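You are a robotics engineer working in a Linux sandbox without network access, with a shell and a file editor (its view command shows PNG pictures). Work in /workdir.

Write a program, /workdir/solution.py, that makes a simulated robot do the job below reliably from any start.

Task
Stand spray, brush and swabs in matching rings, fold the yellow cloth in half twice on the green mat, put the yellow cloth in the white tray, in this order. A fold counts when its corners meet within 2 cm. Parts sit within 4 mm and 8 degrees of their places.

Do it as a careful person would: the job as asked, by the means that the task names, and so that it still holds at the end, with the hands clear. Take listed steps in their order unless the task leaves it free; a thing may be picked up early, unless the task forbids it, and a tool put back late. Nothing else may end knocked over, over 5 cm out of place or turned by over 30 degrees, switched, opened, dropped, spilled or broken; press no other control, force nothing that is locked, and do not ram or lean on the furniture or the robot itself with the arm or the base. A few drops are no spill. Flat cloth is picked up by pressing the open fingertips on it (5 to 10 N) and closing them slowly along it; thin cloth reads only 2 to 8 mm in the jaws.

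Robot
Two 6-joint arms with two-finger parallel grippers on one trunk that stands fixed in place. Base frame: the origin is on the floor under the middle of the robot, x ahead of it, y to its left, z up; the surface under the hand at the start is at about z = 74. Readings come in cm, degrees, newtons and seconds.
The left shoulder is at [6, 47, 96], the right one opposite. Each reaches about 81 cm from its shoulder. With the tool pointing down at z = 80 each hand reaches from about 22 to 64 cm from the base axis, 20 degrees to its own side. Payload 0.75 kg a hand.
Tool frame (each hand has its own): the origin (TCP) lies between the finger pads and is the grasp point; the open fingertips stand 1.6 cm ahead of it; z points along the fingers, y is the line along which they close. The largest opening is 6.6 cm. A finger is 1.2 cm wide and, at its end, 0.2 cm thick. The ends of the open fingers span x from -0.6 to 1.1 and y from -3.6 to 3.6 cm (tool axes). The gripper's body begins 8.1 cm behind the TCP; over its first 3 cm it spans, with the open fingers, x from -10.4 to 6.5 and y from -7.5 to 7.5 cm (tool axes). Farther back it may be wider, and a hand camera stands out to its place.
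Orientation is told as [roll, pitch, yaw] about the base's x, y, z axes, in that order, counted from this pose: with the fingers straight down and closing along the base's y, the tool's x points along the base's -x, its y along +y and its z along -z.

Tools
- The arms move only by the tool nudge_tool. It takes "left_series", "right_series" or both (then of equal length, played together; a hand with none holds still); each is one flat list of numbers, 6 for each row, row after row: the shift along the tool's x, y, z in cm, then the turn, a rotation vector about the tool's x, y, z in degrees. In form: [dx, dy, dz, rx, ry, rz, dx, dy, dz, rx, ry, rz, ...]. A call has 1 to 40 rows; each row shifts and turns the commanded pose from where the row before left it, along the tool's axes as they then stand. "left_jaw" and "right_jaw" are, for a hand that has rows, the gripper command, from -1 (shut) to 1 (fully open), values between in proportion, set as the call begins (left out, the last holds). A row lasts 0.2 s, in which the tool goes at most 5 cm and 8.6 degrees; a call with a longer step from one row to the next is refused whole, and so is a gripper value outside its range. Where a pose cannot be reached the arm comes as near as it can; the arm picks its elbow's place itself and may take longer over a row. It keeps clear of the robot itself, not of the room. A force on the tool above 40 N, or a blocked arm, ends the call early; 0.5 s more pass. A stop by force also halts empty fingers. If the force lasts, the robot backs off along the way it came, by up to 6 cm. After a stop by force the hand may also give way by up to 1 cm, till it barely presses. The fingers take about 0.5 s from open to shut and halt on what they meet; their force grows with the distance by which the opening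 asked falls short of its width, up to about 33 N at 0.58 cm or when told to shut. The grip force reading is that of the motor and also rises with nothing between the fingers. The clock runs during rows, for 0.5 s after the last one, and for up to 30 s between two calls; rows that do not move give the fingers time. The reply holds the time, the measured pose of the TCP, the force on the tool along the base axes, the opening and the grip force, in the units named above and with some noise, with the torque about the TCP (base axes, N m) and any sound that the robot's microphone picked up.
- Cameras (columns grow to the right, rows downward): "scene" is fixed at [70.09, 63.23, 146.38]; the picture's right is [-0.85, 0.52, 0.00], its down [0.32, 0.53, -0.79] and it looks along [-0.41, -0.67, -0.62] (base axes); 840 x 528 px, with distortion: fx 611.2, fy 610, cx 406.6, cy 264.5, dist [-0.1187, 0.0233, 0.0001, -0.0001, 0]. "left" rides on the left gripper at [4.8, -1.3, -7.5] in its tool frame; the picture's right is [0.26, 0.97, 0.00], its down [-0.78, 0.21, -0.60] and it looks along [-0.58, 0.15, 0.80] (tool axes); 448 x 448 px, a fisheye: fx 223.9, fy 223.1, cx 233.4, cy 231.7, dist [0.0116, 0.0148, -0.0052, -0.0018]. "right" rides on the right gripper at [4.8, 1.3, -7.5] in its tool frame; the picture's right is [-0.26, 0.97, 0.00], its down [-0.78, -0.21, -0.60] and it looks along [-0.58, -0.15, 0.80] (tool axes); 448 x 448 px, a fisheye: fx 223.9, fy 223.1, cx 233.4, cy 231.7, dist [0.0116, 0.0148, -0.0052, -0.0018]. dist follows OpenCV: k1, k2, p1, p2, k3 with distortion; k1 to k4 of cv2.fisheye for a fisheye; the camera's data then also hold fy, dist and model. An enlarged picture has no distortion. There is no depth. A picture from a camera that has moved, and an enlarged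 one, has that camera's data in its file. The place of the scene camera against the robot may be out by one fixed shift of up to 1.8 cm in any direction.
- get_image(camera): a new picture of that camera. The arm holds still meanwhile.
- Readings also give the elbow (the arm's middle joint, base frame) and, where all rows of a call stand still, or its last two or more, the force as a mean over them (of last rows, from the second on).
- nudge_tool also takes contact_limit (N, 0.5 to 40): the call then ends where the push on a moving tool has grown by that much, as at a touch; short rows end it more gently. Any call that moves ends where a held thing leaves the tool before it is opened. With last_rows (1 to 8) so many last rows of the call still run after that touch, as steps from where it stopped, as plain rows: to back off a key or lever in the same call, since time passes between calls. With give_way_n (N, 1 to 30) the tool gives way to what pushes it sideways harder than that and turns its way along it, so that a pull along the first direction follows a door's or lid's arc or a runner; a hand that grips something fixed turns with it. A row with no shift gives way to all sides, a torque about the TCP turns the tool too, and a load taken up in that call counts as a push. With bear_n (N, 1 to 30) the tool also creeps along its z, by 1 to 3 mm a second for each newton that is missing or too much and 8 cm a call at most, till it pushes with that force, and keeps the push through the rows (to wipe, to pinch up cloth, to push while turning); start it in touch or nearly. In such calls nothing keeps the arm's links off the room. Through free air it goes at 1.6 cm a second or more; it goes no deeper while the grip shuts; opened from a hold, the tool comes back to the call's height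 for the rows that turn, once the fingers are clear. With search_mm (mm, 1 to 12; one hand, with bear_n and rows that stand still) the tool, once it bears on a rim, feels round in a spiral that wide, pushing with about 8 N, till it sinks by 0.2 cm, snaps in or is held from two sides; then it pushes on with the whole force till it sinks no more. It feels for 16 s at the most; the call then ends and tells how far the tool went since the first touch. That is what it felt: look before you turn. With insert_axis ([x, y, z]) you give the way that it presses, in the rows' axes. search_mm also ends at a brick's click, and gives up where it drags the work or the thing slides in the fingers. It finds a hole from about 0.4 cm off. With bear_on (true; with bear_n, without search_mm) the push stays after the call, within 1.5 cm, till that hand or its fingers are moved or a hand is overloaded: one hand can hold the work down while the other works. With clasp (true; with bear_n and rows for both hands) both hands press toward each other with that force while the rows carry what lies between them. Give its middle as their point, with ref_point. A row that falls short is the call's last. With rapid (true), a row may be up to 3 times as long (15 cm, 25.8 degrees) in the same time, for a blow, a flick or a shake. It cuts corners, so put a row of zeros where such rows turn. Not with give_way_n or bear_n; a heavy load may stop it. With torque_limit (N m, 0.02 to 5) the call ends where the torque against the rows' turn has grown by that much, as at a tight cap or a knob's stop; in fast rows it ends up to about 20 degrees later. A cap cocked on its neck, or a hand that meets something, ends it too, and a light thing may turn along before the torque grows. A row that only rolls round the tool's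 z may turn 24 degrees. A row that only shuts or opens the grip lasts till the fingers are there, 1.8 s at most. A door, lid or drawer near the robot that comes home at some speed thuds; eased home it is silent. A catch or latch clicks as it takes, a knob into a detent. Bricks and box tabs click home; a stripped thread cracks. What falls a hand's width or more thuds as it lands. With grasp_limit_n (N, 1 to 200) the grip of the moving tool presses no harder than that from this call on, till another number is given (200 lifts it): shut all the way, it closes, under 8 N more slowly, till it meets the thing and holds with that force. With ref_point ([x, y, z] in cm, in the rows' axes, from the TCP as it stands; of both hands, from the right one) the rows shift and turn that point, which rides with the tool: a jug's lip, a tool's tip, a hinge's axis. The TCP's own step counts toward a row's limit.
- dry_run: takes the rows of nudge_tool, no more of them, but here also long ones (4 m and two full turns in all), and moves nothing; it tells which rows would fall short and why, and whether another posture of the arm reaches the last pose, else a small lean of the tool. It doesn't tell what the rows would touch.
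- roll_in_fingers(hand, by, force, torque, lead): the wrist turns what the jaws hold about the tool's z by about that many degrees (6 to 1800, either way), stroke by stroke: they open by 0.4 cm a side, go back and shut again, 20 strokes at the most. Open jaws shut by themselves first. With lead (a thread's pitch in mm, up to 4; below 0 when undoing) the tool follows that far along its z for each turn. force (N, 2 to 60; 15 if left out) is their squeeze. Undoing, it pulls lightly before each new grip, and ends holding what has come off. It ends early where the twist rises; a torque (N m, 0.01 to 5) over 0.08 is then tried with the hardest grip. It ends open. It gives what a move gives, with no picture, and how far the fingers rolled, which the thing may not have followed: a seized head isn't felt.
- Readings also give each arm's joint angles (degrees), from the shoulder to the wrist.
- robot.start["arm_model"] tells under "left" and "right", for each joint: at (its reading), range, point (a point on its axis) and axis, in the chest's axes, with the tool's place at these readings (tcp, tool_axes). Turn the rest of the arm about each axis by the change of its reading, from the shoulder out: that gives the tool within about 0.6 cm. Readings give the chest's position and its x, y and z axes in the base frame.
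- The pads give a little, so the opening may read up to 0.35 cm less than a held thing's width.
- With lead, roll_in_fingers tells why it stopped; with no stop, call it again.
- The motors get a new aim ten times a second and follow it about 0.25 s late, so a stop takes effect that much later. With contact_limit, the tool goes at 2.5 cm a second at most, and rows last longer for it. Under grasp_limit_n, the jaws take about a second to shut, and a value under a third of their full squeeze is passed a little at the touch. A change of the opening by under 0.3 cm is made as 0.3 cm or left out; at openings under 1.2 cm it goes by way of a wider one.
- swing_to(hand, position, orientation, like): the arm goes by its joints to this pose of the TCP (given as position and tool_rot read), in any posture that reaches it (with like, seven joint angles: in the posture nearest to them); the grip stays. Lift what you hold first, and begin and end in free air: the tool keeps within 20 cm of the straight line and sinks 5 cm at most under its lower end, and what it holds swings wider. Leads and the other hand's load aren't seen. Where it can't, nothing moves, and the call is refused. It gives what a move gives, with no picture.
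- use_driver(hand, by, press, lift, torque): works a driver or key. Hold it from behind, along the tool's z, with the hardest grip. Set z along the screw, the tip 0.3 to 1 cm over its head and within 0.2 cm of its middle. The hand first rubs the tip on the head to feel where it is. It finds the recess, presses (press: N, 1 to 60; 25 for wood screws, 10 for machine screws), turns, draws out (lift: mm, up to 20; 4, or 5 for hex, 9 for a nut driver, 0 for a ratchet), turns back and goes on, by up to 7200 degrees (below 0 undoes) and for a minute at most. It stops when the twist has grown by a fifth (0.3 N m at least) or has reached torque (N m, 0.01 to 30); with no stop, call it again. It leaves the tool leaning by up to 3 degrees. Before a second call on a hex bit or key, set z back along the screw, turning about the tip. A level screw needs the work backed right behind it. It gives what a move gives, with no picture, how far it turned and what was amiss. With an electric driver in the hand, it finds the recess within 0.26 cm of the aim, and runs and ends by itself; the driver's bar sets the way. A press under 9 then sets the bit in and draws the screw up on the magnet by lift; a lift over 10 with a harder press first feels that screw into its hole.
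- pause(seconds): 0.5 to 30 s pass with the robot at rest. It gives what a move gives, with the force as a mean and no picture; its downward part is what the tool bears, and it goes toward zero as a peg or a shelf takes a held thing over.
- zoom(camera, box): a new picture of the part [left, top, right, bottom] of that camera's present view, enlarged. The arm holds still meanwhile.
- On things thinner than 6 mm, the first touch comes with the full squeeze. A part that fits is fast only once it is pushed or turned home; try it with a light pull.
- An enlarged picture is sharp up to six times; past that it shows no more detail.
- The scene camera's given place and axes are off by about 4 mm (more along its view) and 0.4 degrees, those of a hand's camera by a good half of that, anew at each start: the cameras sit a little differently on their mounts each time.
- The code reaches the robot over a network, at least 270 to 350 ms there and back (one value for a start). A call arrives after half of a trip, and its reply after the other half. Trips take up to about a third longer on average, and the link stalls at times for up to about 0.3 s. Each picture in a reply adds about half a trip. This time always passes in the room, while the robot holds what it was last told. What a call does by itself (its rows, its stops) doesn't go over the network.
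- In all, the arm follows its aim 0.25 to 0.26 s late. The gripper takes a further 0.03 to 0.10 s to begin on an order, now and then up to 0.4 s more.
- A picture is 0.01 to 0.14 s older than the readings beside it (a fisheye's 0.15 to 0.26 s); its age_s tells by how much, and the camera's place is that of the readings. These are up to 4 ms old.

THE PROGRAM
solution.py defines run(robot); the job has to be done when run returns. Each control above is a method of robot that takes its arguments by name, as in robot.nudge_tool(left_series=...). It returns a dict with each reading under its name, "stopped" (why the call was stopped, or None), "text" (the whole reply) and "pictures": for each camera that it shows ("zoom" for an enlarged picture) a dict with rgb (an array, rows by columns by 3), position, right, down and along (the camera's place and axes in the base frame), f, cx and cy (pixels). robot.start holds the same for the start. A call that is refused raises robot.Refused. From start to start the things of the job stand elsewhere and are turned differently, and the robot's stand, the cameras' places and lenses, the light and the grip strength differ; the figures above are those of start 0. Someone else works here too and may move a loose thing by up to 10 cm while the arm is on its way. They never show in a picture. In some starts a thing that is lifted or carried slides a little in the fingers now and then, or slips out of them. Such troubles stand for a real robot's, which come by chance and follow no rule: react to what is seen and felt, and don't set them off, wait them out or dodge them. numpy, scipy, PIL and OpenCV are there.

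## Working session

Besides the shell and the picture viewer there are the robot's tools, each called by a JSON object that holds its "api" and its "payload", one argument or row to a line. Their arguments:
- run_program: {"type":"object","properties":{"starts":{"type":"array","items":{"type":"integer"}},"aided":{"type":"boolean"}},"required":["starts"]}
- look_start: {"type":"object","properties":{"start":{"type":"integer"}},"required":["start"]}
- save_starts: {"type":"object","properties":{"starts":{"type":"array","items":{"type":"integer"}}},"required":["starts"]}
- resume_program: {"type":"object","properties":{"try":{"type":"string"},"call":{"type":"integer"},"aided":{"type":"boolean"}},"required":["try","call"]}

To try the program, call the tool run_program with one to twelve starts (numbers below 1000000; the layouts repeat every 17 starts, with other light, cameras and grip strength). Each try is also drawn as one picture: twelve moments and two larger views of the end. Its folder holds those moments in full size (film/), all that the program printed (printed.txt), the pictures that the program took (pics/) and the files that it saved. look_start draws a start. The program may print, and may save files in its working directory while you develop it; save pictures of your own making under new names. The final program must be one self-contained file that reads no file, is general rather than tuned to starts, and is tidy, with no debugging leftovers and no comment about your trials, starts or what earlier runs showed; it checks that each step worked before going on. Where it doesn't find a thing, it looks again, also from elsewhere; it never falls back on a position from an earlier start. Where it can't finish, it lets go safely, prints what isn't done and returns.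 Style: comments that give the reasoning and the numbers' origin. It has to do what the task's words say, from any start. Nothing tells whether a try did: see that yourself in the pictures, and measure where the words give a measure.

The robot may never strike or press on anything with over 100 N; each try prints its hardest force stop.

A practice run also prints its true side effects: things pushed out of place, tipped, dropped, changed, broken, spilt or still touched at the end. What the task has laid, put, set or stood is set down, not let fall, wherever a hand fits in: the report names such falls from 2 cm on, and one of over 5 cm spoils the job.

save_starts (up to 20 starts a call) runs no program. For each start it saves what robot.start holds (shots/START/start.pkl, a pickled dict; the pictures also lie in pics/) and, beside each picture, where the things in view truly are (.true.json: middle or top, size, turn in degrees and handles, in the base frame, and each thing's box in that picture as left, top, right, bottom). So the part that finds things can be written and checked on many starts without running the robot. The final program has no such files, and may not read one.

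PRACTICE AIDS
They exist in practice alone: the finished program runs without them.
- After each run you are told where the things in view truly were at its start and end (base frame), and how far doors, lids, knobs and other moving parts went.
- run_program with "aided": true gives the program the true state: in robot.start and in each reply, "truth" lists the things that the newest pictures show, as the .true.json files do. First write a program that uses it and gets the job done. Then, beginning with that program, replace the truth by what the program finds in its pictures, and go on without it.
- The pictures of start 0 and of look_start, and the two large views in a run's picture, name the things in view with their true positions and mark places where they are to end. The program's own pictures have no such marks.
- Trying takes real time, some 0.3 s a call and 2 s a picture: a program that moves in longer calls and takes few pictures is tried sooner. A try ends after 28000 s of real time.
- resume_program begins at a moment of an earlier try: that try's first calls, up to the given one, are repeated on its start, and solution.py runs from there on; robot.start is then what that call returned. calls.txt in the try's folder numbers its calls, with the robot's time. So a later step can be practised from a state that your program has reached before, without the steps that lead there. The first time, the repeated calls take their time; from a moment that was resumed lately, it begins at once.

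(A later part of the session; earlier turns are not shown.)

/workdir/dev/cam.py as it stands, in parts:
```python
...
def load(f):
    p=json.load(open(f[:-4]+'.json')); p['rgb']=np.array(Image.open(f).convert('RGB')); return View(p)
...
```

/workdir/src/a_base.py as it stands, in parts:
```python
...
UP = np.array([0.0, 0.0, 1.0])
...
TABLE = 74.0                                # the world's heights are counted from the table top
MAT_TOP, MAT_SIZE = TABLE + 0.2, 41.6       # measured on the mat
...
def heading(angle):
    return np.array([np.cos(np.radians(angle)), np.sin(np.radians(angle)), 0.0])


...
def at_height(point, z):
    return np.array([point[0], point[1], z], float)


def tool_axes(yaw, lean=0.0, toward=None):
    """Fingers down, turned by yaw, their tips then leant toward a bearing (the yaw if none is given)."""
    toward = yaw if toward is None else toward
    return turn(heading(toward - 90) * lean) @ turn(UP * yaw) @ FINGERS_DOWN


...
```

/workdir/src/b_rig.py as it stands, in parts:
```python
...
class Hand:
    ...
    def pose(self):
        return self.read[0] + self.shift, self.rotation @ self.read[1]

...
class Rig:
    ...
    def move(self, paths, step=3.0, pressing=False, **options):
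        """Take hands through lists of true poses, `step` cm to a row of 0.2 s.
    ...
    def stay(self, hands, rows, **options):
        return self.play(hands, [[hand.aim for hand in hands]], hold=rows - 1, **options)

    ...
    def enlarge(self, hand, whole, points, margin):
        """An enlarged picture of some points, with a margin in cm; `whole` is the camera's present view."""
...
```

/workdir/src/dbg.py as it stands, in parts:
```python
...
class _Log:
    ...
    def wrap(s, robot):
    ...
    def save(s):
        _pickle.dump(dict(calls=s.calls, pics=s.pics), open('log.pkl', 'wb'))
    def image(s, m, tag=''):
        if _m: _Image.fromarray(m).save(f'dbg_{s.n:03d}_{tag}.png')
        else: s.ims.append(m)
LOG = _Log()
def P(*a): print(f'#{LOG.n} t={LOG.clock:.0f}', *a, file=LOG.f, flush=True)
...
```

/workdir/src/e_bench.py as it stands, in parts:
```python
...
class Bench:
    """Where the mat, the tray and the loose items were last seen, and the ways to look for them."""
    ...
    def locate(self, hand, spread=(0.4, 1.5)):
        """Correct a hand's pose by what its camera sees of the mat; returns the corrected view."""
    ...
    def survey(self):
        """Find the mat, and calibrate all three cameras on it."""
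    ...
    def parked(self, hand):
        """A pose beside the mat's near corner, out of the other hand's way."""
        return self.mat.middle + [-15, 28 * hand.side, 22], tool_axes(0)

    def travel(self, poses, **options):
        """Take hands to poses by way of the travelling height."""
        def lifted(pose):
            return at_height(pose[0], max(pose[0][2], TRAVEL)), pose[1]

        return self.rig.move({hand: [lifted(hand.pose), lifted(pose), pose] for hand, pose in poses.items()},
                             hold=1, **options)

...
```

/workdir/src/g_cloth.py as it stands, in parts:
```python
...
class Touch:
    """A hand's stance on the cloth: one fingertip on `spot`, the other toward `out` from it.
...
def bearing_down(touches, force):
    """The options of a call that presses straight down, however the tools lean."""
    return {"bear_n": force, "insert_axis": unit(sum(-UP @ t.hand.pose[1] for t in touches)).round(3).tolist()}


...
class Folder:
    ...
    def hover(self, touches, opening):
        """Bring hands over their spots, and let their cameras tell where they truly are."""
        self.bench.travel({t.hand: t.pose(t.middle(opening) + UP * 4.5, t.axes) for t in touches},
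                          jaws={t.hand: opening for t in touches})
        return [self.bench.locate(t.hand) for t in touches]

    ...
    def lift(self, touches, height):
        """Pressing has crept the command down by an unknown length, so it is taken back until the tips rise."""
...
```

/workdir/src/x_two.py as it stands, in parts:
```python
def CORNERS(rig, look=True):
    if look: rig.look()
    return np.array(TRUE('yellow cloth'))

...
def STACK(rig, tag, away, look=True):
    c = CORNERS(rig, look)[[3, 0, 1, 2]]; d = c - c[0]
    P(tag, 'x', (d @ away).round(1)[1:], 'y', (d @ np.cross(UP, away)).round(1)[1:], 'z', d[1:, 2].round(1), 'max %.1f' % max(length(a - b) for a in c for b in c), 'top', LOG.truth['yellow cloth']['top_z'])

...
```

View /tmp/m.png

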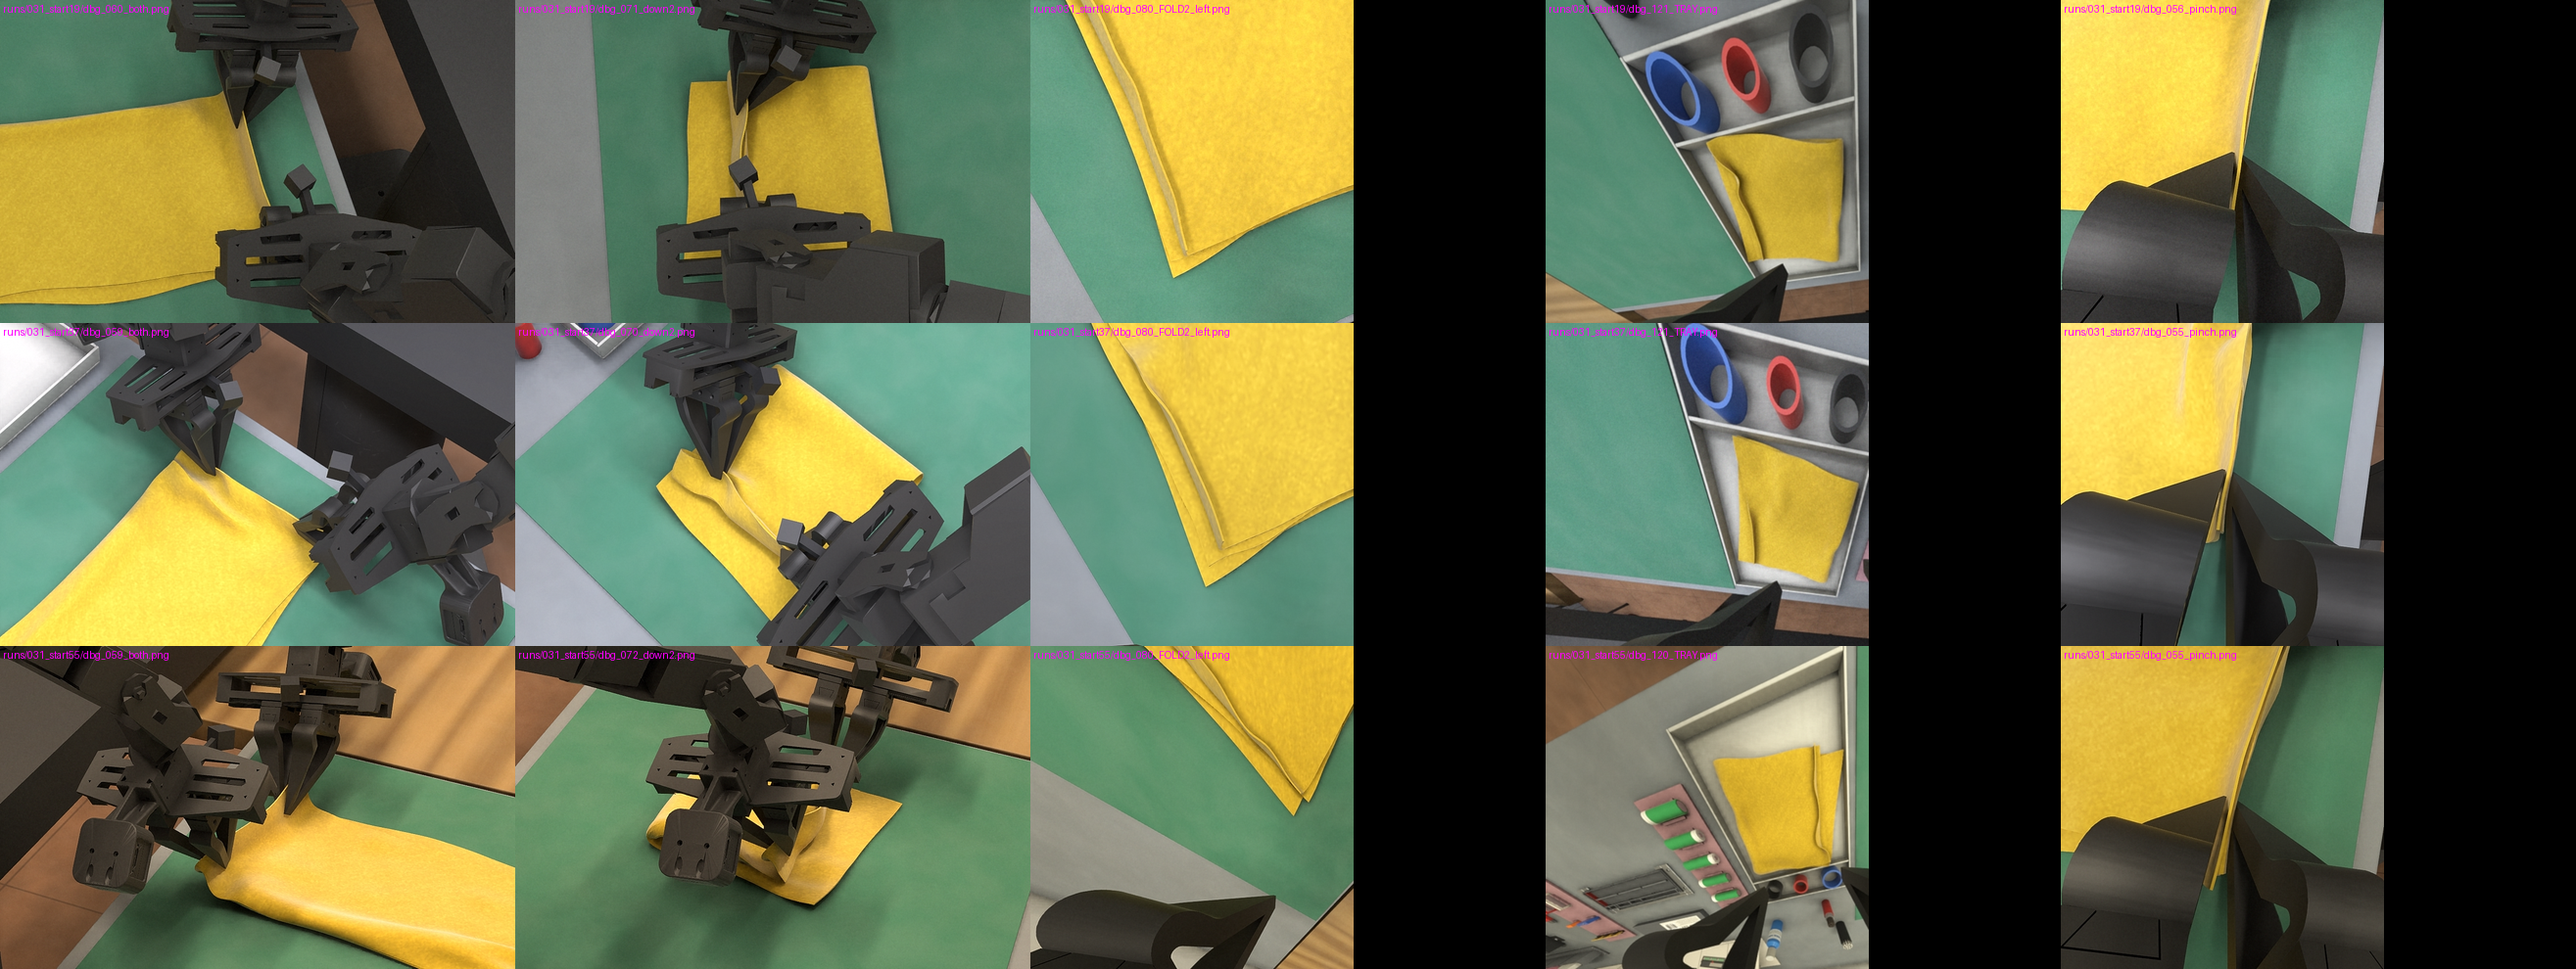

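```bash
cd /workdir; sed -n 70,84p runs/031_start19/calls.txt | cut -c1-120; cd src; cat > x_iron.py <<'E'
def run(robot):
    robot = LOG.wrap(robot)
    try:
        s0 = _pickle.load(open('/workdir/shots/2/start.pkl', 'rb')); robot.start.setdefault('arm_model', s0['arm_model'])
        for k in ('chest position', 'chest axes'): robot.start.setdefault(k, s0[k])
        bench = Bench(robot); bench.survey(); rig = bench.rig; F = Folder(bench); L, R = rig.hands; away = heading(0)
        bench.travel({R: bench.parked(R)}, step=4.0)
        STACK(rig, 'START', away)
        def look(tag):
            c = CORNERS(rig); bench.travel({L: (at_height(c[0] + [2, 5, 0], TABLE + 14), tool_axes(20, 10))}, step=4.0)
            v = bench.locate(L); LOG.image(rig.enlarge(L, v, [c[0] - [3, 5, 0]], 8).rgb, tag); STACK(rig, tag, away)
        for tag, force, wait, dy in (('wipe', 3, 0, 1.0), ('hold', 10, 8, 1.0), ('hold2', 10, 0, 4.0)):
            c = CORNERS(rig); spot = at_height(c[2] - [2.2, dy, 0], MAT_TOP + 0.8)
            t = Touch(L, spot, heading(90), 0); F.hover([t], 0)
            rig.move({L: [t.pose(spot + UP * z + away * x, t.axes) for x, z in ((0, 3), (0, 0.5), (2.9, 0.3))]}, step=0.5, hold=1); STACK(rig, '  over', away)
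            rig.stay([L], 8 + wait * 4, **bearing_down([t], force)); STACK(rig, '  pressed', away); P(t.point - c[2]); t.spot = t.point
            F.lift([t], 3); STACK(rig, '  lifted', away); look(tag)
        rig.robot.pause(seconds=20); look('later')
    except Exception as e:
        import traceback; P('TROUBLE', traceback.format_exc()[-700:])
    finally:
        LOG.save()
E
./mk.sh b_rig.py c_mat.py d_solids.py e_bench.py f_items.py g_cloth.py x_two.py x_iron.py
```

```text
70 129.1 s get_image
71 129.6 s zoom
72 131.8 s nudge_tool
73 133.8 s nudge_tool
74 134.2 s get_image
75 136.4 s nudge_tool
76 138.5 s nudge_tool
77 138.9 s get_image
78 141.9 s nudge_tool
79 142.3 s get_image
80 142.9 s zoom
81 143.6 s get_image
82 144.1 s zoom
83 147.9 s nudge_tool
84 148.3 s get_image
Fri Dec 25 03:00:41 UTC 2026
```

{"api": "resume_program", "payload": {
  "try": "031_start19",
  "call": 77,
  "aided": true
}}

```text
start 19: the program ran to its end; ended at 236 s after 56 calls; force stops 0; side effects: none; picture: runs/032_start19/film.png
truly, at the start (base frame, cm): screen spray middle [71.4, -23.9, 79.6], turned 0.0 degrees; dust brush middle [58.7, -35.9, 78.2], turned -178.0 degrees; swab tube middle [58.8, -26.3, 78.0], turned -145.0 degrees; yellow cloth middle [50.5, -1.5, 74.3], its own corners [[31.9, 13.1, 74.3], [35.9, -18.9, 74.3], [68.0, -15.5, 74.3], [64.0, 16.5, 74.3]], 100% lying open; green mat top [47.3, -2.0, 74.2], turned 90.0 degrees; white tray top [39.1, -35.0, 74.4], turned 90.0 degrees; white tray middle [41.8, -35.0, 75.7], turned -90.0 degrees; battery cell middle [38.8, -53.0, 75.5], turned 90.0 degrees; battery cell middle [42.8, -53.0, 75.5], turned 90.0 degrees; battery cell middle [34.8, -53.0, 75.5], turned -90.0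 degrees; battery cell middle [46.8, -53.0, 75.5], turned -90.0 degrees; cell rest middle [44.8, -53.0, 74.5], turned -90.0 degrees; battery cell middle [50.8, -53.0, 75.5], turned -90.0 degrees; battery cell middle [54.8, -53.0, 75.5], turned 90.0 degrees; lower battery shell middle [44.8, -74.0, 74.6], turned -90.0 degrees
truly, at the end (base frame, cm): screen spray middle [71.4, -23.9, 79.6], turned 0.0 degrees; dust brush middle [58.7, -35.9, 78.2], turned -178.0 degrees; swab tube middle [58.8, -26.3, 78.0], turned -145.0 degrees; yellow cloth middle [53.9, 4.7, 74.7], its own corners [[62.8, 12.2, 74.4], [62.4, 11.5, 74.6], [62.6, 11.4, 75.1], [61.1, 11.6, 74.3]], 26% lying open; green mat top [47.3, -2.0, 74.2], turned 90.0 degrees; white tray top [39.1, -35.0, 74.4], turned 90.0 degrees; white tray middle [41.8, -35.0, 75.7], turned -90.0 degrees; battery cell middle [34.8, -53.0, 75.5], turned -90.0 degrees; battery cell middle [38.8, -53.0, 75.5], turned 90.0 degrees; battery cell middle [42.8, -53.0, 75.5], turned 90.0 degrees; cell rest middle [44.8, -53.0, 74.5], turned -90.0 degrees; battery cell middle [46.8, -53.0, 75.5], turned -90.0 degrees; battery cell middle [50.8, -53.0, 75.5], turned -90.0 degrees; battery cell middle [54.8, -53.0, 75.5], turned 90.0 degrees; link strip middle [59.3, 53.4, 75.6], turned -90.0 degrees
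```

```bash
cd /workdir; cat runs/032_start19/out.txt; ls runs/032_start19 | head -50; wc -l src/*.py
```

```text
#3 t=144 locate left [-0.16 -0.13 -0.26] [-1.19 -0.74  1.49] 297
#4 t=144 locate right [0.07 0.68 0.08] [ 3.05  1.83 -3.86] 257
#4 t=144 mat [47.35 -1.81 74.2 ] 0.0 [-0.11 -0.41 -0.26] [0.11 0.41 0.08]
#6 t=147 START x [ 1.5  1.2 -0.2] y [ 0.6 -0.2 -0.2] z [0.1 0.4 1.9] max 2.6 top 77.4
#9 t=152 locate left [0.08 0.08 0.17] [-0.18 -0.04 -0.1 ] 169
#11 t=157   over x [1.5 1.2 1.2] y [ 0.6 -0.2 -0.3] z [0.1 0.4 1.4] max 1.9 top 77.4
#13 t=160   pressed x [1.5 1.2 1.6] y [ 0.6 -0.2 -0.4] z [0.1 0.2 0.5] max 1.7 top 77.5
#13 t=160 [ 0.82 -1.1  -1.64]
#15 t=162   lifted x [1.7 1.4 1.1] y [ 0.6 -0.3 -0.3] z [0.1 0.3 1.5] max 1.9 top 77.4
#17 t=165    text: None ['left hand out of reach, approached as far as the arm can: row 5 (row 5: the arm is stretched; short by 1.5 cm and 5.0 degrees)']
#18 t=165 locate left [-0.06 -0.02 -0.06] [ 0.23  0.15 -0.17] 211
#20 t=165 wipe x [1.7 1.4 1.1] y [ 0.6 -0.3 -0.3] z [0.1 0.3 1.5] max 1.9 top 77.4
#23 t=170 locate left [0.01 0.01 0.03] [-0.31  0.02  0.14] 190
#25 t=174   over x [1.7 1.4 1.6] y [ 0.6 -0.3 -0.4] z [0.1 0.3 1. ] max 1.9 top 77.4
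#27 t=184   pressed x [1.6 1.4 1.7] y [ 0.6 -0.3 -0.4] z [0.  0.1 0. ] max 1.7 top 77.5
#27 t=184 [ 1.19 -1.17 -1.62]
#30 t=187   lifted x [1.7 1.3 1.6] y [ 0.6 -0.1 -0.2] z [0.1 0.3 0.8] max 1.8 top 77.4
#32 t=190    text: None ['left hand out of reach, approached as far as the arm can: row 5 (row 5: the arm is stretched; short by 0.5 cm and 2.0 degrees)']
#33 t=190 locate left [-0.12 -0.08 -0.11] [ 0.37  0.26 -0.46] 185
#35 t=190 hold x [1.7 1.3 1.6] y [ 0.6 -0.1 -0.2] z [0.1 0.3 0.8] max 1.8 top 77.4
#38 t=195 locate left [0.02 0.   0.06] [-0.61 -0.16  0.23] 150
#40 t=200   over x [1.7 1.3 1.6] y [ 0.6 -0.1 -0.2] z [0.1 0.3 0.8] max 1.8 top 77.4
#41 t=202    text: None ['left hand out of reach, approached as far as the arm can: row 8 (row 8: joint 2 at its end (1 is at the shoulder); short by 0.0 cm and 0.0 degrees)']
#42 t=202   pressed x [1.7 1.3 1.6] y [ 0.6 -0.1 -0.2] z [0.1 0.3 0.5] max 1.8 top 77.4
#42 t=202 [ 1.05 -4.11 -0.85]
#45 t=206   lifted x [1.7 1.3 1.5] y [ 0.6 -0.1 -0.2] z [0.1 0.3 0.8] max 1.8 top 77.4
#47 t=209    text: None ['left hand out of reach, approached as far as the arm can: row 6 (row 6: joint 2, 3 at its end (1 is at the shoulder); short by 0.7 cm and 3.0 degrees)']
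#48 t=209 locate left [0.09 0.05 0.08] [ 0.29 -0.41 -0.13] 167
#50 t=209 hold2 x [1.7 1.3 1.5] y [ 0.6 -0.1 -0.2] z [0.1 0.3 0.8] max 1.8 top 77.4
#53 t=234    text: None ['left hand out of reach, approached as far as the arm can: row 2 (row 2: joint 2 at its end (1 is at the shoulder); short by 1.9 cm and 5.0 degrees)']
#54 t=234 locate left [-0.01 -0.02 -0.01] [ 0.03 -0.02 -0.07] 169
#56 t=234 later x [1.7 1.3 1.5] y [ 0.6 -0.1 -0.2] z [0.1 0.3 0.8] max 1.8 top 77.4
calls.txt
dbg_019_wipe.png
dbg_034_hold.png
dbg_049_hold2.png
dbg_055_later.png
film
film.png
log.pkl
out.txt
pics
printed.txt
solution.py
   168 src/a_base.py
   218 src/b_rig.py
   110 src/c_mat.py
   268 src/d_solids.py
    60 src/dbg.py
   119 src/e_bench.py
   233 src/f_items.py
   187 src/g_cloth.py
   209 src/x_hang.py
    22 src/x_iron.py
   213 src/x_turn.py
   170 src/x_two.py
    12 src/z_items.py
  1989 total
```

```bash
cd /workdir/src; cat a_base.py dbg.py b_rig.py
```

```text
import copy

import cv2
import numpy as np
from scipy.spatial import cKDTree
from scipy.spatial.transform import Rotation

# Lengths are in cm and angles in degrees throughout. A pose is a pair (point, 3 x 3 axes).
UP = np.array([0.0, 0.0, 1.0])
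FINGERS_DOWN = np.diag([-1.0, 1.0, -1.0])   # the tool's axes at roll = pitch = yaw = 0
TABLE = 74.0                                # the world's heights are counted from the table top
MAT_TOP, MAT_SIZE = TABLE + 0.2, 41.6       # measured on the mat


class Trouble(Exception):
    """A step could not be finished; the message says which."""


# ---------------------------------------------------------------- geometry

def unit(v):
    return v / (np.linalg.norm(v, axis=-1, keepdims=True) + 1e-12)


def length(v):
    return np.linalg.norm(v, axis=-1)


def turn(vector):
    return Rotation.from_rotvec(vector, degrees=True).as_matrix()


def turn_vector(matrix):
    return Rotation.from_matrix(matrix).as_rotvec(degrees=True)


def turn_between(a, b):
    """The shortest turn that takes direction a to direction b."""
    return turn(unit(np.cross(a, b)) * np.degrees(np.arccos(np.clip(unit(a) @ unit(b), -1, 1))))


def across(axis, toward):
    """The direction square to an axis that lies nearest to another direction."""
    return unit(toward - (toward @ axis) * axis)


def heading(angle):
    return np.array([np.cos(np.radians(angle)), np.sin(np.radians(angle)), 0.0])


def bearing(v):
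    return np.degrees(np.arctan2(v[1], v[0]))


def wrap(angle):
    return (angle + 180) % 360 - 180


def at_height(point, z):
    return np.array([point[0], point[1], z], float)


def tool_axes(yaw, lean=0.0, toward=None):
    """Fingers down, turned by yaw, their tips then leant toward a bearing (the yaw if none is given)."""
    toward = yaw if toward is None else toward
    return turn(heading(toward - 90) * lean) @ turn(UP * yaw) @ FINGERS_DOWN


def blend(a, b, share):
    """The pose that lies a share of the way from pose a to pose b."""
    return a[0] + share * (b[0] - a[0]), turn(share * turn_vector(b[1] @ a[1].T)) @ a[1]


# ---------------------------------------------------------------- cameras

class View:
    """A picture with its camera model. `blocked` marks pixels that show the camera's own hand."""

    def __init__(self, picture):
        self.rgb = picture["rgb"]
        self.eye = np.array(picture["position"], float)
        axes = np.array([picture["right"], picture["down"], picture["along"]], float).T
        self.axes = Rotation.from_matrix(axes).as_matrix()
        self.f = np.array([picture["f"], picture.get("fy", picture["f"])], float)
        self.centre = np.array([picture["cx"], picture["cy"]], float)
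        self.fisheye = picture.get("model") == "fisheye"
        self.dist = np.array(picture.get("dist", [0.0] * 5), float)
        self.size = np.array(self.rgb.shape[1::-1])
        self.blocked = np.zeros(self.rgb.shape[:2], np.uint8)
        self.smooth = cv2.GaussianBlur(self.rgb.astype(np.float32), (0, 0), 0.7)

    def moved(self, shift, rotation, about):
        view = copy.copy(self)
        view.eye = about + rotation @ (self.eye - about) + shift
        view.axes = rotation @ self.axes
        return view

    def _stretch(self, r):
        """The lens model's radial factor (OpenCV's; the tangential terms are under 0.1 px)."""
        k, r2 = self.dist, r * r
        if self.fisheye:
            return 1 + r2 * (k[0] + r2 * (k[1] + r2 * (k[2] + r2 * k[3])))
        return 1 + r2 * (k[0] + r2 * k[1])

    def project(self, points):
        local = (np.asarray(points) - self.eye) @ self.axes
        side = length(local[..., :2]) + 1e-9
        angle = np.arctan2(side, local[..., 2])
        # Angles far outside the field of view are capped, where the lens polynomial would fold back.
        r = np.minimum(angle, 1.6) if self.fisheye else np.tan(np.minimum(angle, 1.0))
        return local[..., :2] * (r * self._stretch(r) / side)[..., None] * self.f + self.centre

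    def rays(self, pixels):
        xy = (np.asarray(pixels, float) - self.centre) / self.f
        r = seen = length(xy) + 1e-9
        for _ in range(8):
            r = seen / self._stretch(r)
        angle = r if self.fisheye else np.arctan(r)
        local = np.concatenate([xy * (np.sin(angle) / seen)[..., None], np.cos(angle)[..., None]], -1)
        return local @ self.axes.T

    def on_level(self, pixels, z):
        rays = self.rays(pixels)
        return self.eye + rays * ((z - self.eye[2]) / np.minimum(rays[..., 2], -1e-3))[..., None]

    def sample(self, image, pixels):
        """Bilinear samples of an image, of this picture's size, at pixels of any shape."""
        flat = np.asarray(pixels, np.float32).reshape(-1, 2)
        # remap wants a map of under 32767 pixels a side, so the list is folded into rows.
        rows = np.resize(flat, (len(flat) // 256 + 1, 256, 2)) if len(flat) else np.zeros((1, 256, 2), np.float32)
        values = cv2.remap(np.asarray(image, np.float32), rows[..., 0], rows[..., 1], cv2.INTER_LINEAR)
        return values.reshape(rows.shape[0] * 256, -1)[:len(flat)].reshape(pixels.shape[:-1] + image.shape[2:])

    def shows(self, points):
        pixels = self.project(points)
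        inside = ((pixels > 3) & (pixels < self.size - 4)).all(-1)
        column, row = np.moveaxis(np.clip(pixels, 0, self.size - 1).astype(int), -1, 0)
        return inside & (self.blocked[row, column] == 0)

    def block(self, points, margin=0):
        """Mark the convex hull of some points as hidden, on a copy of the mask."""
        hull = cv2.convexHull(np.clip(self.project(points), -3000, 3000).astype(np.int32))
        self.blocked = cv2.fillConvexPoly(self.blocked.copy(), hull, 1)
        if margin:
            cv2.polylines(self.blocked, [hull], True, 1, 2 * int(margin))

    def colours(self, points):
        """The colours seen at some points, with the grain smoothed."""
        return self.sample(self.smooth, self.project(points))


def hsv(rgb):
    values = np.asarray(rgb, np.float32).reshape(-1, 1, 3) / 255
    return np.moveaxis((cv2.cvtColor(values, cv2.COLOR_RGB2HSV) if len(values) else values).reshape(rgb.shape), -1, 0)


def is_green(rgb):
    """The mat has hue 137 to 162 and saturation 0.3 to 0.45; the table's saturation is under 0.18."""
    hue, saturation, value = hsv(rgb)
    return (hue > 115) & (hue < 180) & (saturation > 0.22) & (value > 0.22)


def is_yellow(rgb):
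    """The cloth has hue 42 to 61 and saturation 0.45 to 0.76; wood lies under hue 38."""
    hue, saturation, value = hsv(rgb)
    return (hue > 38) & (hue < 75) & (saturation > 0.3) & (value > 0.4)


import os as _os, re as _re, pickle as _pickle
from PIL import Image as _Image
np.set_printoptions(precision=2, suppress=True, linewidth=200)
_m = _re.findall(r'start(\d+)', _os.getcwd())
START = int(_m[0]) if _m else -1
VAR = START // 17
class _Log:
    def __init__(s): s.f = open('out.txt', 'w') if _m else None; s.calls = []; s.n = 0; s.pics = []; s.truth = {}; s.clock = 0; s.ims = []
    def wrap(s, robot):
        log = s
        class W:
            def __getattr__(w, k):
                a = getattr(robot, k)
                if k in ('start', 'Refused'): return a
                def f(**kw):
                    r = a(**kw); log.n += 1; log.clock = r.get('clock', log.clock); log.see(r); return r
                return f
        s.see(robot.start); return W()
    def see(s, r):
        for t in r.get('truth') or []: s.truth[t['name'] + ('_top' if 'top' in t else '')] = t
    def call(s, rig, aims, reply, options):
        s.calls.append(dict(n=s.n, opt=dict(options), stopped=reply['stopped'], clock=reply['clock'], **{h.name: dict(aim=h.aim, read=h.read, joints=reply[h.name + '_joint angles'], slack=h.slack, moved=h in aims, gap=h.opening, F=reply[h.name + '_wrist_force']) for h in rig.hands}))
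        extra = [l for l in reply['text'].split('\n') if l and not _re.match('(clock|left_|right_|chest|left joints|right joints|truth)', l)]
        if extra or reply['stopped']: P('   text:', reply['stopped'], extra)
    def picture(s, rig, hand, view):
        s.pics.append(dict(n=s.n, cam=hand.name if hand else 'scene', off=(hand.shift, hand.rotation, hand.read[0]) if hand else rig.scene_error, pose=hand.pose if hand else None, gap=hand.opening if hand else None))
    drawing = False
    def edges(s, view, points, seen, good, first):
        if first: s.e = []
        s.e.append((view, points, seen, good))
    def draw(s, H):
        s.cov = np.linalg.inv(H)
        if not s.drawing: return
        last = s.e[-len(s.e) // 7:]
        for view in {id(e[0]): e[0] for e in last}.values():
            U = np.concatenate([view.project(e[1]) for e in last if e[0] is view]); S = np.concatenate([e[2] for e in last if e[0] is view]); G = np.concatenate([e[3] for e in last if e[0] is view])
            if not S.any(): continue
            a = np.maximum(U[S].min(0) - 15, 0).astype(int); b = np.minimum(U[S].max(0) + 15, view.size).astype(int); z = 300 / max(b - a)
            m = cv2.resize(view.rgb[a[1]:b[1], a[0]:b[0]], None, fx=z, fy=z, interpolation=cv2.INTER_CUBIC)
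            for u, sn, g in zip(U, S, G): cv2.circle(m, tuple(((u - a + .5) * z).astype(int).tolist()), 1, (0, 255, 0) if g else (255, 0, 255) if sn else (255, 255, 0), -1)
            s.k = getattr(s, 'k', 0) + 1; cv2.putText(m, str(s.n), (2, 12), 0, .45, (255, 255, 0)); s.image(m, '%03d' % s.k)
    def keep(s, tag, *views, **extra):
        if _m: _pickle.dump(dict(views=[{k: v for k, v in w.__dict__.items() if k != 'smooth'} for w in views], truth=s.truth.get('yellow cloth'), **extra), open(f'keep_{s.n:03d}_{tag}.pkl', 'wb'))
    def save(s):
        _pickle.dump(dict(calls=s.calls, pics=s.pics), open('log.pkl', 'wb'))
    def image(s, m, tag=''):
        if _m: _Image.fromarray(m).save(f'dbg_{s.n:03d}_{tag}.png')
        else: s.ims.append(m)
LOG = _Log()
def P(*a): print(f'#{LOG.n} t={LOG.clock:.0f}', *a, file=LOG.f, flush=True)
def SHOW(tag, *hands):
    for h in hands:
        p, R = h.pose; P(tag, h.name[0], p, Rotation.from_matrix(R @ FINGERS_DOWN).as_euler('xyz', degrees=True).round(1), 'gap', h.opening, 'lag', h.aim[0] - h.read[0], 'F', LOG.calls[-1][h.name]['F'])
def TRUE(name):
    t = LOG.truth.get(name); return None if t is None else (t.get('own_corners') or (t.get('centre'), t.get('tilt')))

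def SHOWMISS(poses):
    P('  miss', *[x for h, p in poses.items() for x in (h.name[0], p[0] - h.pose[0], turn_vector(p[1] @ h.pose[1].T).round(1))])
NAMES = dict(spray='screen spray', brush='dust brush', swabs='swab tube')

# ---------------------------------------------------------------- the robot

FULL_OPENING = 6.6
TIP = 1.6            # the fingertips stand this far ahead of the TCP
# Friction lets each joint rest anywhere within so many degrees of its aim (measured with small steps).
DEAD_BAND = np.array([0.14, 1.05, 0.42, 0.12, 0.23, 0.12])
SAG = 0.033          # degrees that the shoulder hangs lower for each further cm of reach (measured)


def finger_corners(opening, side):
    """Corners of one finger in the tool frame: a wedge that widens from its tip to 5.2 by 2.7 cm."""
    levels = ((TIP, 0.6, 0.0, 0.3), (-3.5, 2.7, 0.0, 2.7), (-8.1, 2.3, 0.0, 2.7))
    return np.array([[x, side * (opening / 2 + y), z]
                     for z, half, *faces in levels for x in (-half, half) for y in faces])


class Hand:
    """One hand: its readings, its arm's geometry, and how far it truly lies from where it is read.

    The true pose differs from the read one by a shift and a turn about the TCP that change only slowly
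    with the posture, so they are kept from one look of the hand's camera to the next.
    """

    def __init__(self, name, start):
        self.name = name
        self.side = 1 if name == "left" else -1
        model = start["arm_model"][name]
        chain = np.array([model["point"][k] for k in (1, 3, 5)] + [model["tcp"]], float)
        self.shoulder = start["chest position"] + chain[0] @ start["chest axes"]
        self.upper_arm, self.forearm, self.wrist_to_tcp = length(np.diff(chain, axis=0))
        self.shift, self.rotation = np.zeros(3), np.eye(3)
        self.slack = np.zeros(6)   # where each joint's aim lies in its dead band
        self.note(start)
        self.anchor()

    def note(self, reply):
        angles = Rotation.from_euler("xyz", reply[self.name + "_tool_rot"], degrees=True)
        self.read = np.array(reply[self.name + "_position"], float), angles.as_matrix() @ FINGERS_DOWN
        self.opening = reply[self.name + "_finger_gap"]

    @property
    def pose(self):
        return self.read[0] + self.shift, self.rotation @ self.read[1]

    def as_read(self, pose):
        return pose[0] - self.shift, self.rotation.T @ pose[1]

    def correct(self, shift, rotation):
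        self.shift, self.rotation = self.shift + shift, rotation @ self.rotation

    def elbow_and_wrist(self, read):
        wrist = read[0] - self.wrist_to_tcp * read[1][:, 2]
        span = wrist - self.shoulder
        along = (length(span) + (self.upper_arm ** 2 - self.forearm ** 2) / length(span)) / 2
        rise = np.sqrt(max(self.upper_arm ** 2 - along ** 2, 4.0))
        return self.shoulder + along * unit(span) + rise * across(unit(span), UP), wrist

    def stretch(self, pose):
        """How far the wrist lies beyond the arm's full length."""
        return length(self.elbow_and_wrist(self.as_read(pose))[1] - self.shoulder) - self.upper_arm - self.forearm

    def shoulder_is_free(self, pose):
        """The shoulder's range ends with the upper arm 8.8 degrees above level."""
        return unit(self.elbow_and_wrist(self.as_read(pose))[0] - self.shoulder)[2] > np.sin(np.radians(10))

    def reaches(self, pose):
        """Whether the arm takes a pose with something to spare at each of its limits."""
        read = self.as_read(pose)
        elbow, wrist = self.elbow_and_wrist(read)
        forearm, (_, closing, fingers) = unit(wrist - elbow), read[1].T
        hinge = np.cross(forearm, fingers)
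        roll = np.degrees(np.arctan2(np.cross(hinge, closing) @ fingers, hinge @ closing))
        upright_roll = wrap(bearing(wrist - self.shoulder) - bearing(closing) + 90)
        return (self.stretch(pose) < -1.2 and self.shoulder_is_free(pose)
                and forearm @ fingers < np.cos(np.radians(20))             # a straight wrist spins the forearm
                and abs(upright_roll + wrap(roll - upright_roll)) < 169)   # the last joint ends at 175

    def jacobian(self, read):
        """How the tool shifts and turns for one degree of each of the six joints."""
        elbow, wrist = self.elbow_and_wrist(read)
        hinge, forearm, tool = unit(np.cross(UP, wrist - self.shoulder)), unit(wrist - elbow), read[1][:, 2]
        axes = np.array([UP, hinge, hinge, forearm, unit(np.cross(forearm, tool)), tool])
        pivots = np.array([self.shoulder, self.shoulder, elbow, wrist, wrist, wrist])
        return np.c_[np.radians(np.cross(axes, read[0] - pivots)), axes].T

    def joint_steps(self, start, end):
        """The joints' steps between two near poses (damped, for a stretched arm)."""
        jacobian = self.jacobian(end)
        step = np.r_[end[0] - start[0], turn_vector(end[1] @ start[1].T)]
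        return np.linalg.solve(jacobian.T @ jacobian + 1e-4 * np.eye(6), jacobian.T @ step)

    def aim_for(self, read):
        """The command under which the arm, with its present slack, rests at a pose."""
        lag = self.slack.copy()
        lag[1] -= SAG * (length((read[0] - self.shoulder)[:2]) - 30)
        step = self.jacobian(read) @ lag
        return read[0] + step[:3], turn(step[3:]) @ read[1]

    def lead(self, start, end):
        """The command for a short step: each joint that has to move is aimed across its dead band first."""
        # The factor lets a step of a tenth of the band ask for all of it, yet ignores the readings' noise.
        self.slack = np.clip(self.slack + 20 * self.joint_steps(start, end), -DEAD_BAND, DEAD_BAND)
        return self.aim_for(end)

    def anchor(self):
        """Count further steps from where the hand has got to."""
        self.goal, self.aim = self.read, self.aim_for(self.read)


def steps_between(starts, ends, step, angle):
    """Several hands' moves, cut into as many equal steps as the longest needs."""
    count = max(max(length(b[0] - a[0]) / step, length(turn_vector(b[1] @ a[1].T)) / angle, 1)
                for a, b in zip(starts, ends))
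    count = int(np.ceil(count))
    return [[blend(a, b, (k + 1) / count) for a, b in zip(starts, ends)] for k in range(count)]


class Rig:
    """The robot's controls, in true poses."""

    def __init__(self, robot):
        self.robot = robot
        self.left, self.right = self.hands = Hand("left", robot.start), Hand("right", robot.start)
        self.scene_error = np.zeros(3), np.eye(3)

    def play(self, hands, stages, jaws=None, hold=0, **options):
        """Lead the commanded poses through stages (one pose a hand). Returns why it was stopped, or None."""
        rows = []
        for stage in stages:
            for aims in steps_between([hand.aim for hand in hands], stage, 4.9, 8.4):   # the limits of a row
                rows.append([np.r_[(aim[0] - hand.aim[0]) @ hand.aim[1], turn_vector(hand.aim[1].T @ aim[1])]
                             for hand, aim in zip(hands, aims)])
                for hand, aim in zip(hands, aims):
                    hand.aim = aim
        rows = np.array(rows + [np.zeros((len(hands), 6))] * hold).round(4)
        for hand, opening in (jaws or {}).items():
            options[hand.name + "_jaw"] = float(np.clip(2 * opening / FULL_OPENING - 1, -1, 1))
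        for first in range(0, len(rows), 40):
            series = {hand.name + "_series": rows[first:first + 40, k].ravel().tolist() for k, hand in enumerate(hands)}
            reply = self.robot.nudge_tool(**series, **options)
            for hand in self.hands:
                hand.note(reply)
            LOG.call(self, hands, reply, options)  # dbg
            if reply["stopped"]:
                for hand in hands:
                    # A stop makes the measured pose the commanded one.
                    hand.goal, hand.aim, hand.slack = hand.read, hand.read, np.zeros(6)
                break
        return reply["stopped"]

    def move(self, paths, step=3.0, pressing=False, **options):
        """Take hands through lists of true poses, `step` cm to a row of 0.2 s.

        With `pressing`, what a hand falls short is kept as a push, and the next move goes on from the goal.
        """
        hands = list(paths)
        last, stages = [hand.goal for hand in hands], []
        for poses in zip(*paths.values()):
            for reads in steps_between(last, [hand.as_read(pose) for hand, pose in zip(hands, poses)], step, 6.5):
                stages.append([hand.lead(a, b) for hand, a, b in zip(hands, last, reads)])
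                last = reads
        for hand, goal in zip(hands, last):
            hand.goal = goal
        stopped = self.play(hands, stages, **options)
        if not (pressing or stopped):
            for hand in hands:
                hand.anchor()
        return stopped

    def stay(self, hands, rows, **options):
        return self.play(hands, [[hand.aim for hand in hands]], hold=rows - 1, **options)

    def push(self, shifts, rows, **options):
        """Shift the commands of hands that touch something, so that they keep their push."""
        self.play(list(shifts), [[(hand.aim[0] + shift * (k + 1) / rows, hand.aim[1]) for hand, shift in shifts.items()]
                                 for k in range(rows)], **options)

    def ease(self, hands):
        """Take a push back without moving."""
        for hand in hands:
            hand.goal = hand.read
        self.move({hand: [hand.pose] for hand in hands}, hold=1)

    def look(self, hand=None, box=None):
        """A picture from a hand's camera or the scene camera, whole or enlarged, in its true place."""
        camera = hand.name if hand else "scene"
        if box is None:
            view = View(self.robot.get_image(camera=camera)["pictures"][camera])
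        else:
            view = View(self.robot.zoom(camera=camera, box=box)["pictures"]["zoom"])
        LOG.picture(self, hand, view)  # dbg
        if hand is None:
            return view.moved(*self.scene_error, view.eye)
        view = view.moved(hand.shift, hand.rotation, hand.read[0])
        point, axes = hand.pose
        for side in (1, -1):
            corners = finger_corners(hand.opening, side)
            # Points along all chords, since a fisheye bends the finger's edges.
            chords = corners[:, None, None] + np.linspace(0, 1, 5)[:, None] * (corners - corners[:, None])[:, :, None]
            chords = chords.reshape(-1, 3)
            view.block(point + chords[chords[:, 2] > -6] @ axes.T, margin=0.02 * view.f[0])
        if view.fisheye:
            pixels = np.dstack(np.meshgrid(*map(np.arange, view.size)))
            # The lens shows 61 degrees to each side, and the gripper's body fills what looks backward.
            rays = view.rays(pixels)
            view.blocked |= (rays @ view.axes[:, 2] < np.cos(np.radians(61))) | (rays @ axes[:, 2] < 0.1)
        return view

    def enlarge(self, hand, whole, points, margin):
        """An enlarged picture of some points, with a margin in cm; `whole` is the camera's present view."""
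        pixels = whole.project(points)
        middle = (pixels.min(0) + pixels.max(0)) / 2
        half = np.ptp(pixels, axis=0) / 2 + margin * whole.f / length(np.mean(points, 0) - whole.eye)
        half = whole.size * np.clip((half / whole.size).max(), 1 / 12, 1 / 3)   # sharp up to six times
        middle = np.clip(middle, half, whole.size - half)
        return self.look(hand, [int(x) for x in np.r_[middle - half, middle + half]])
```

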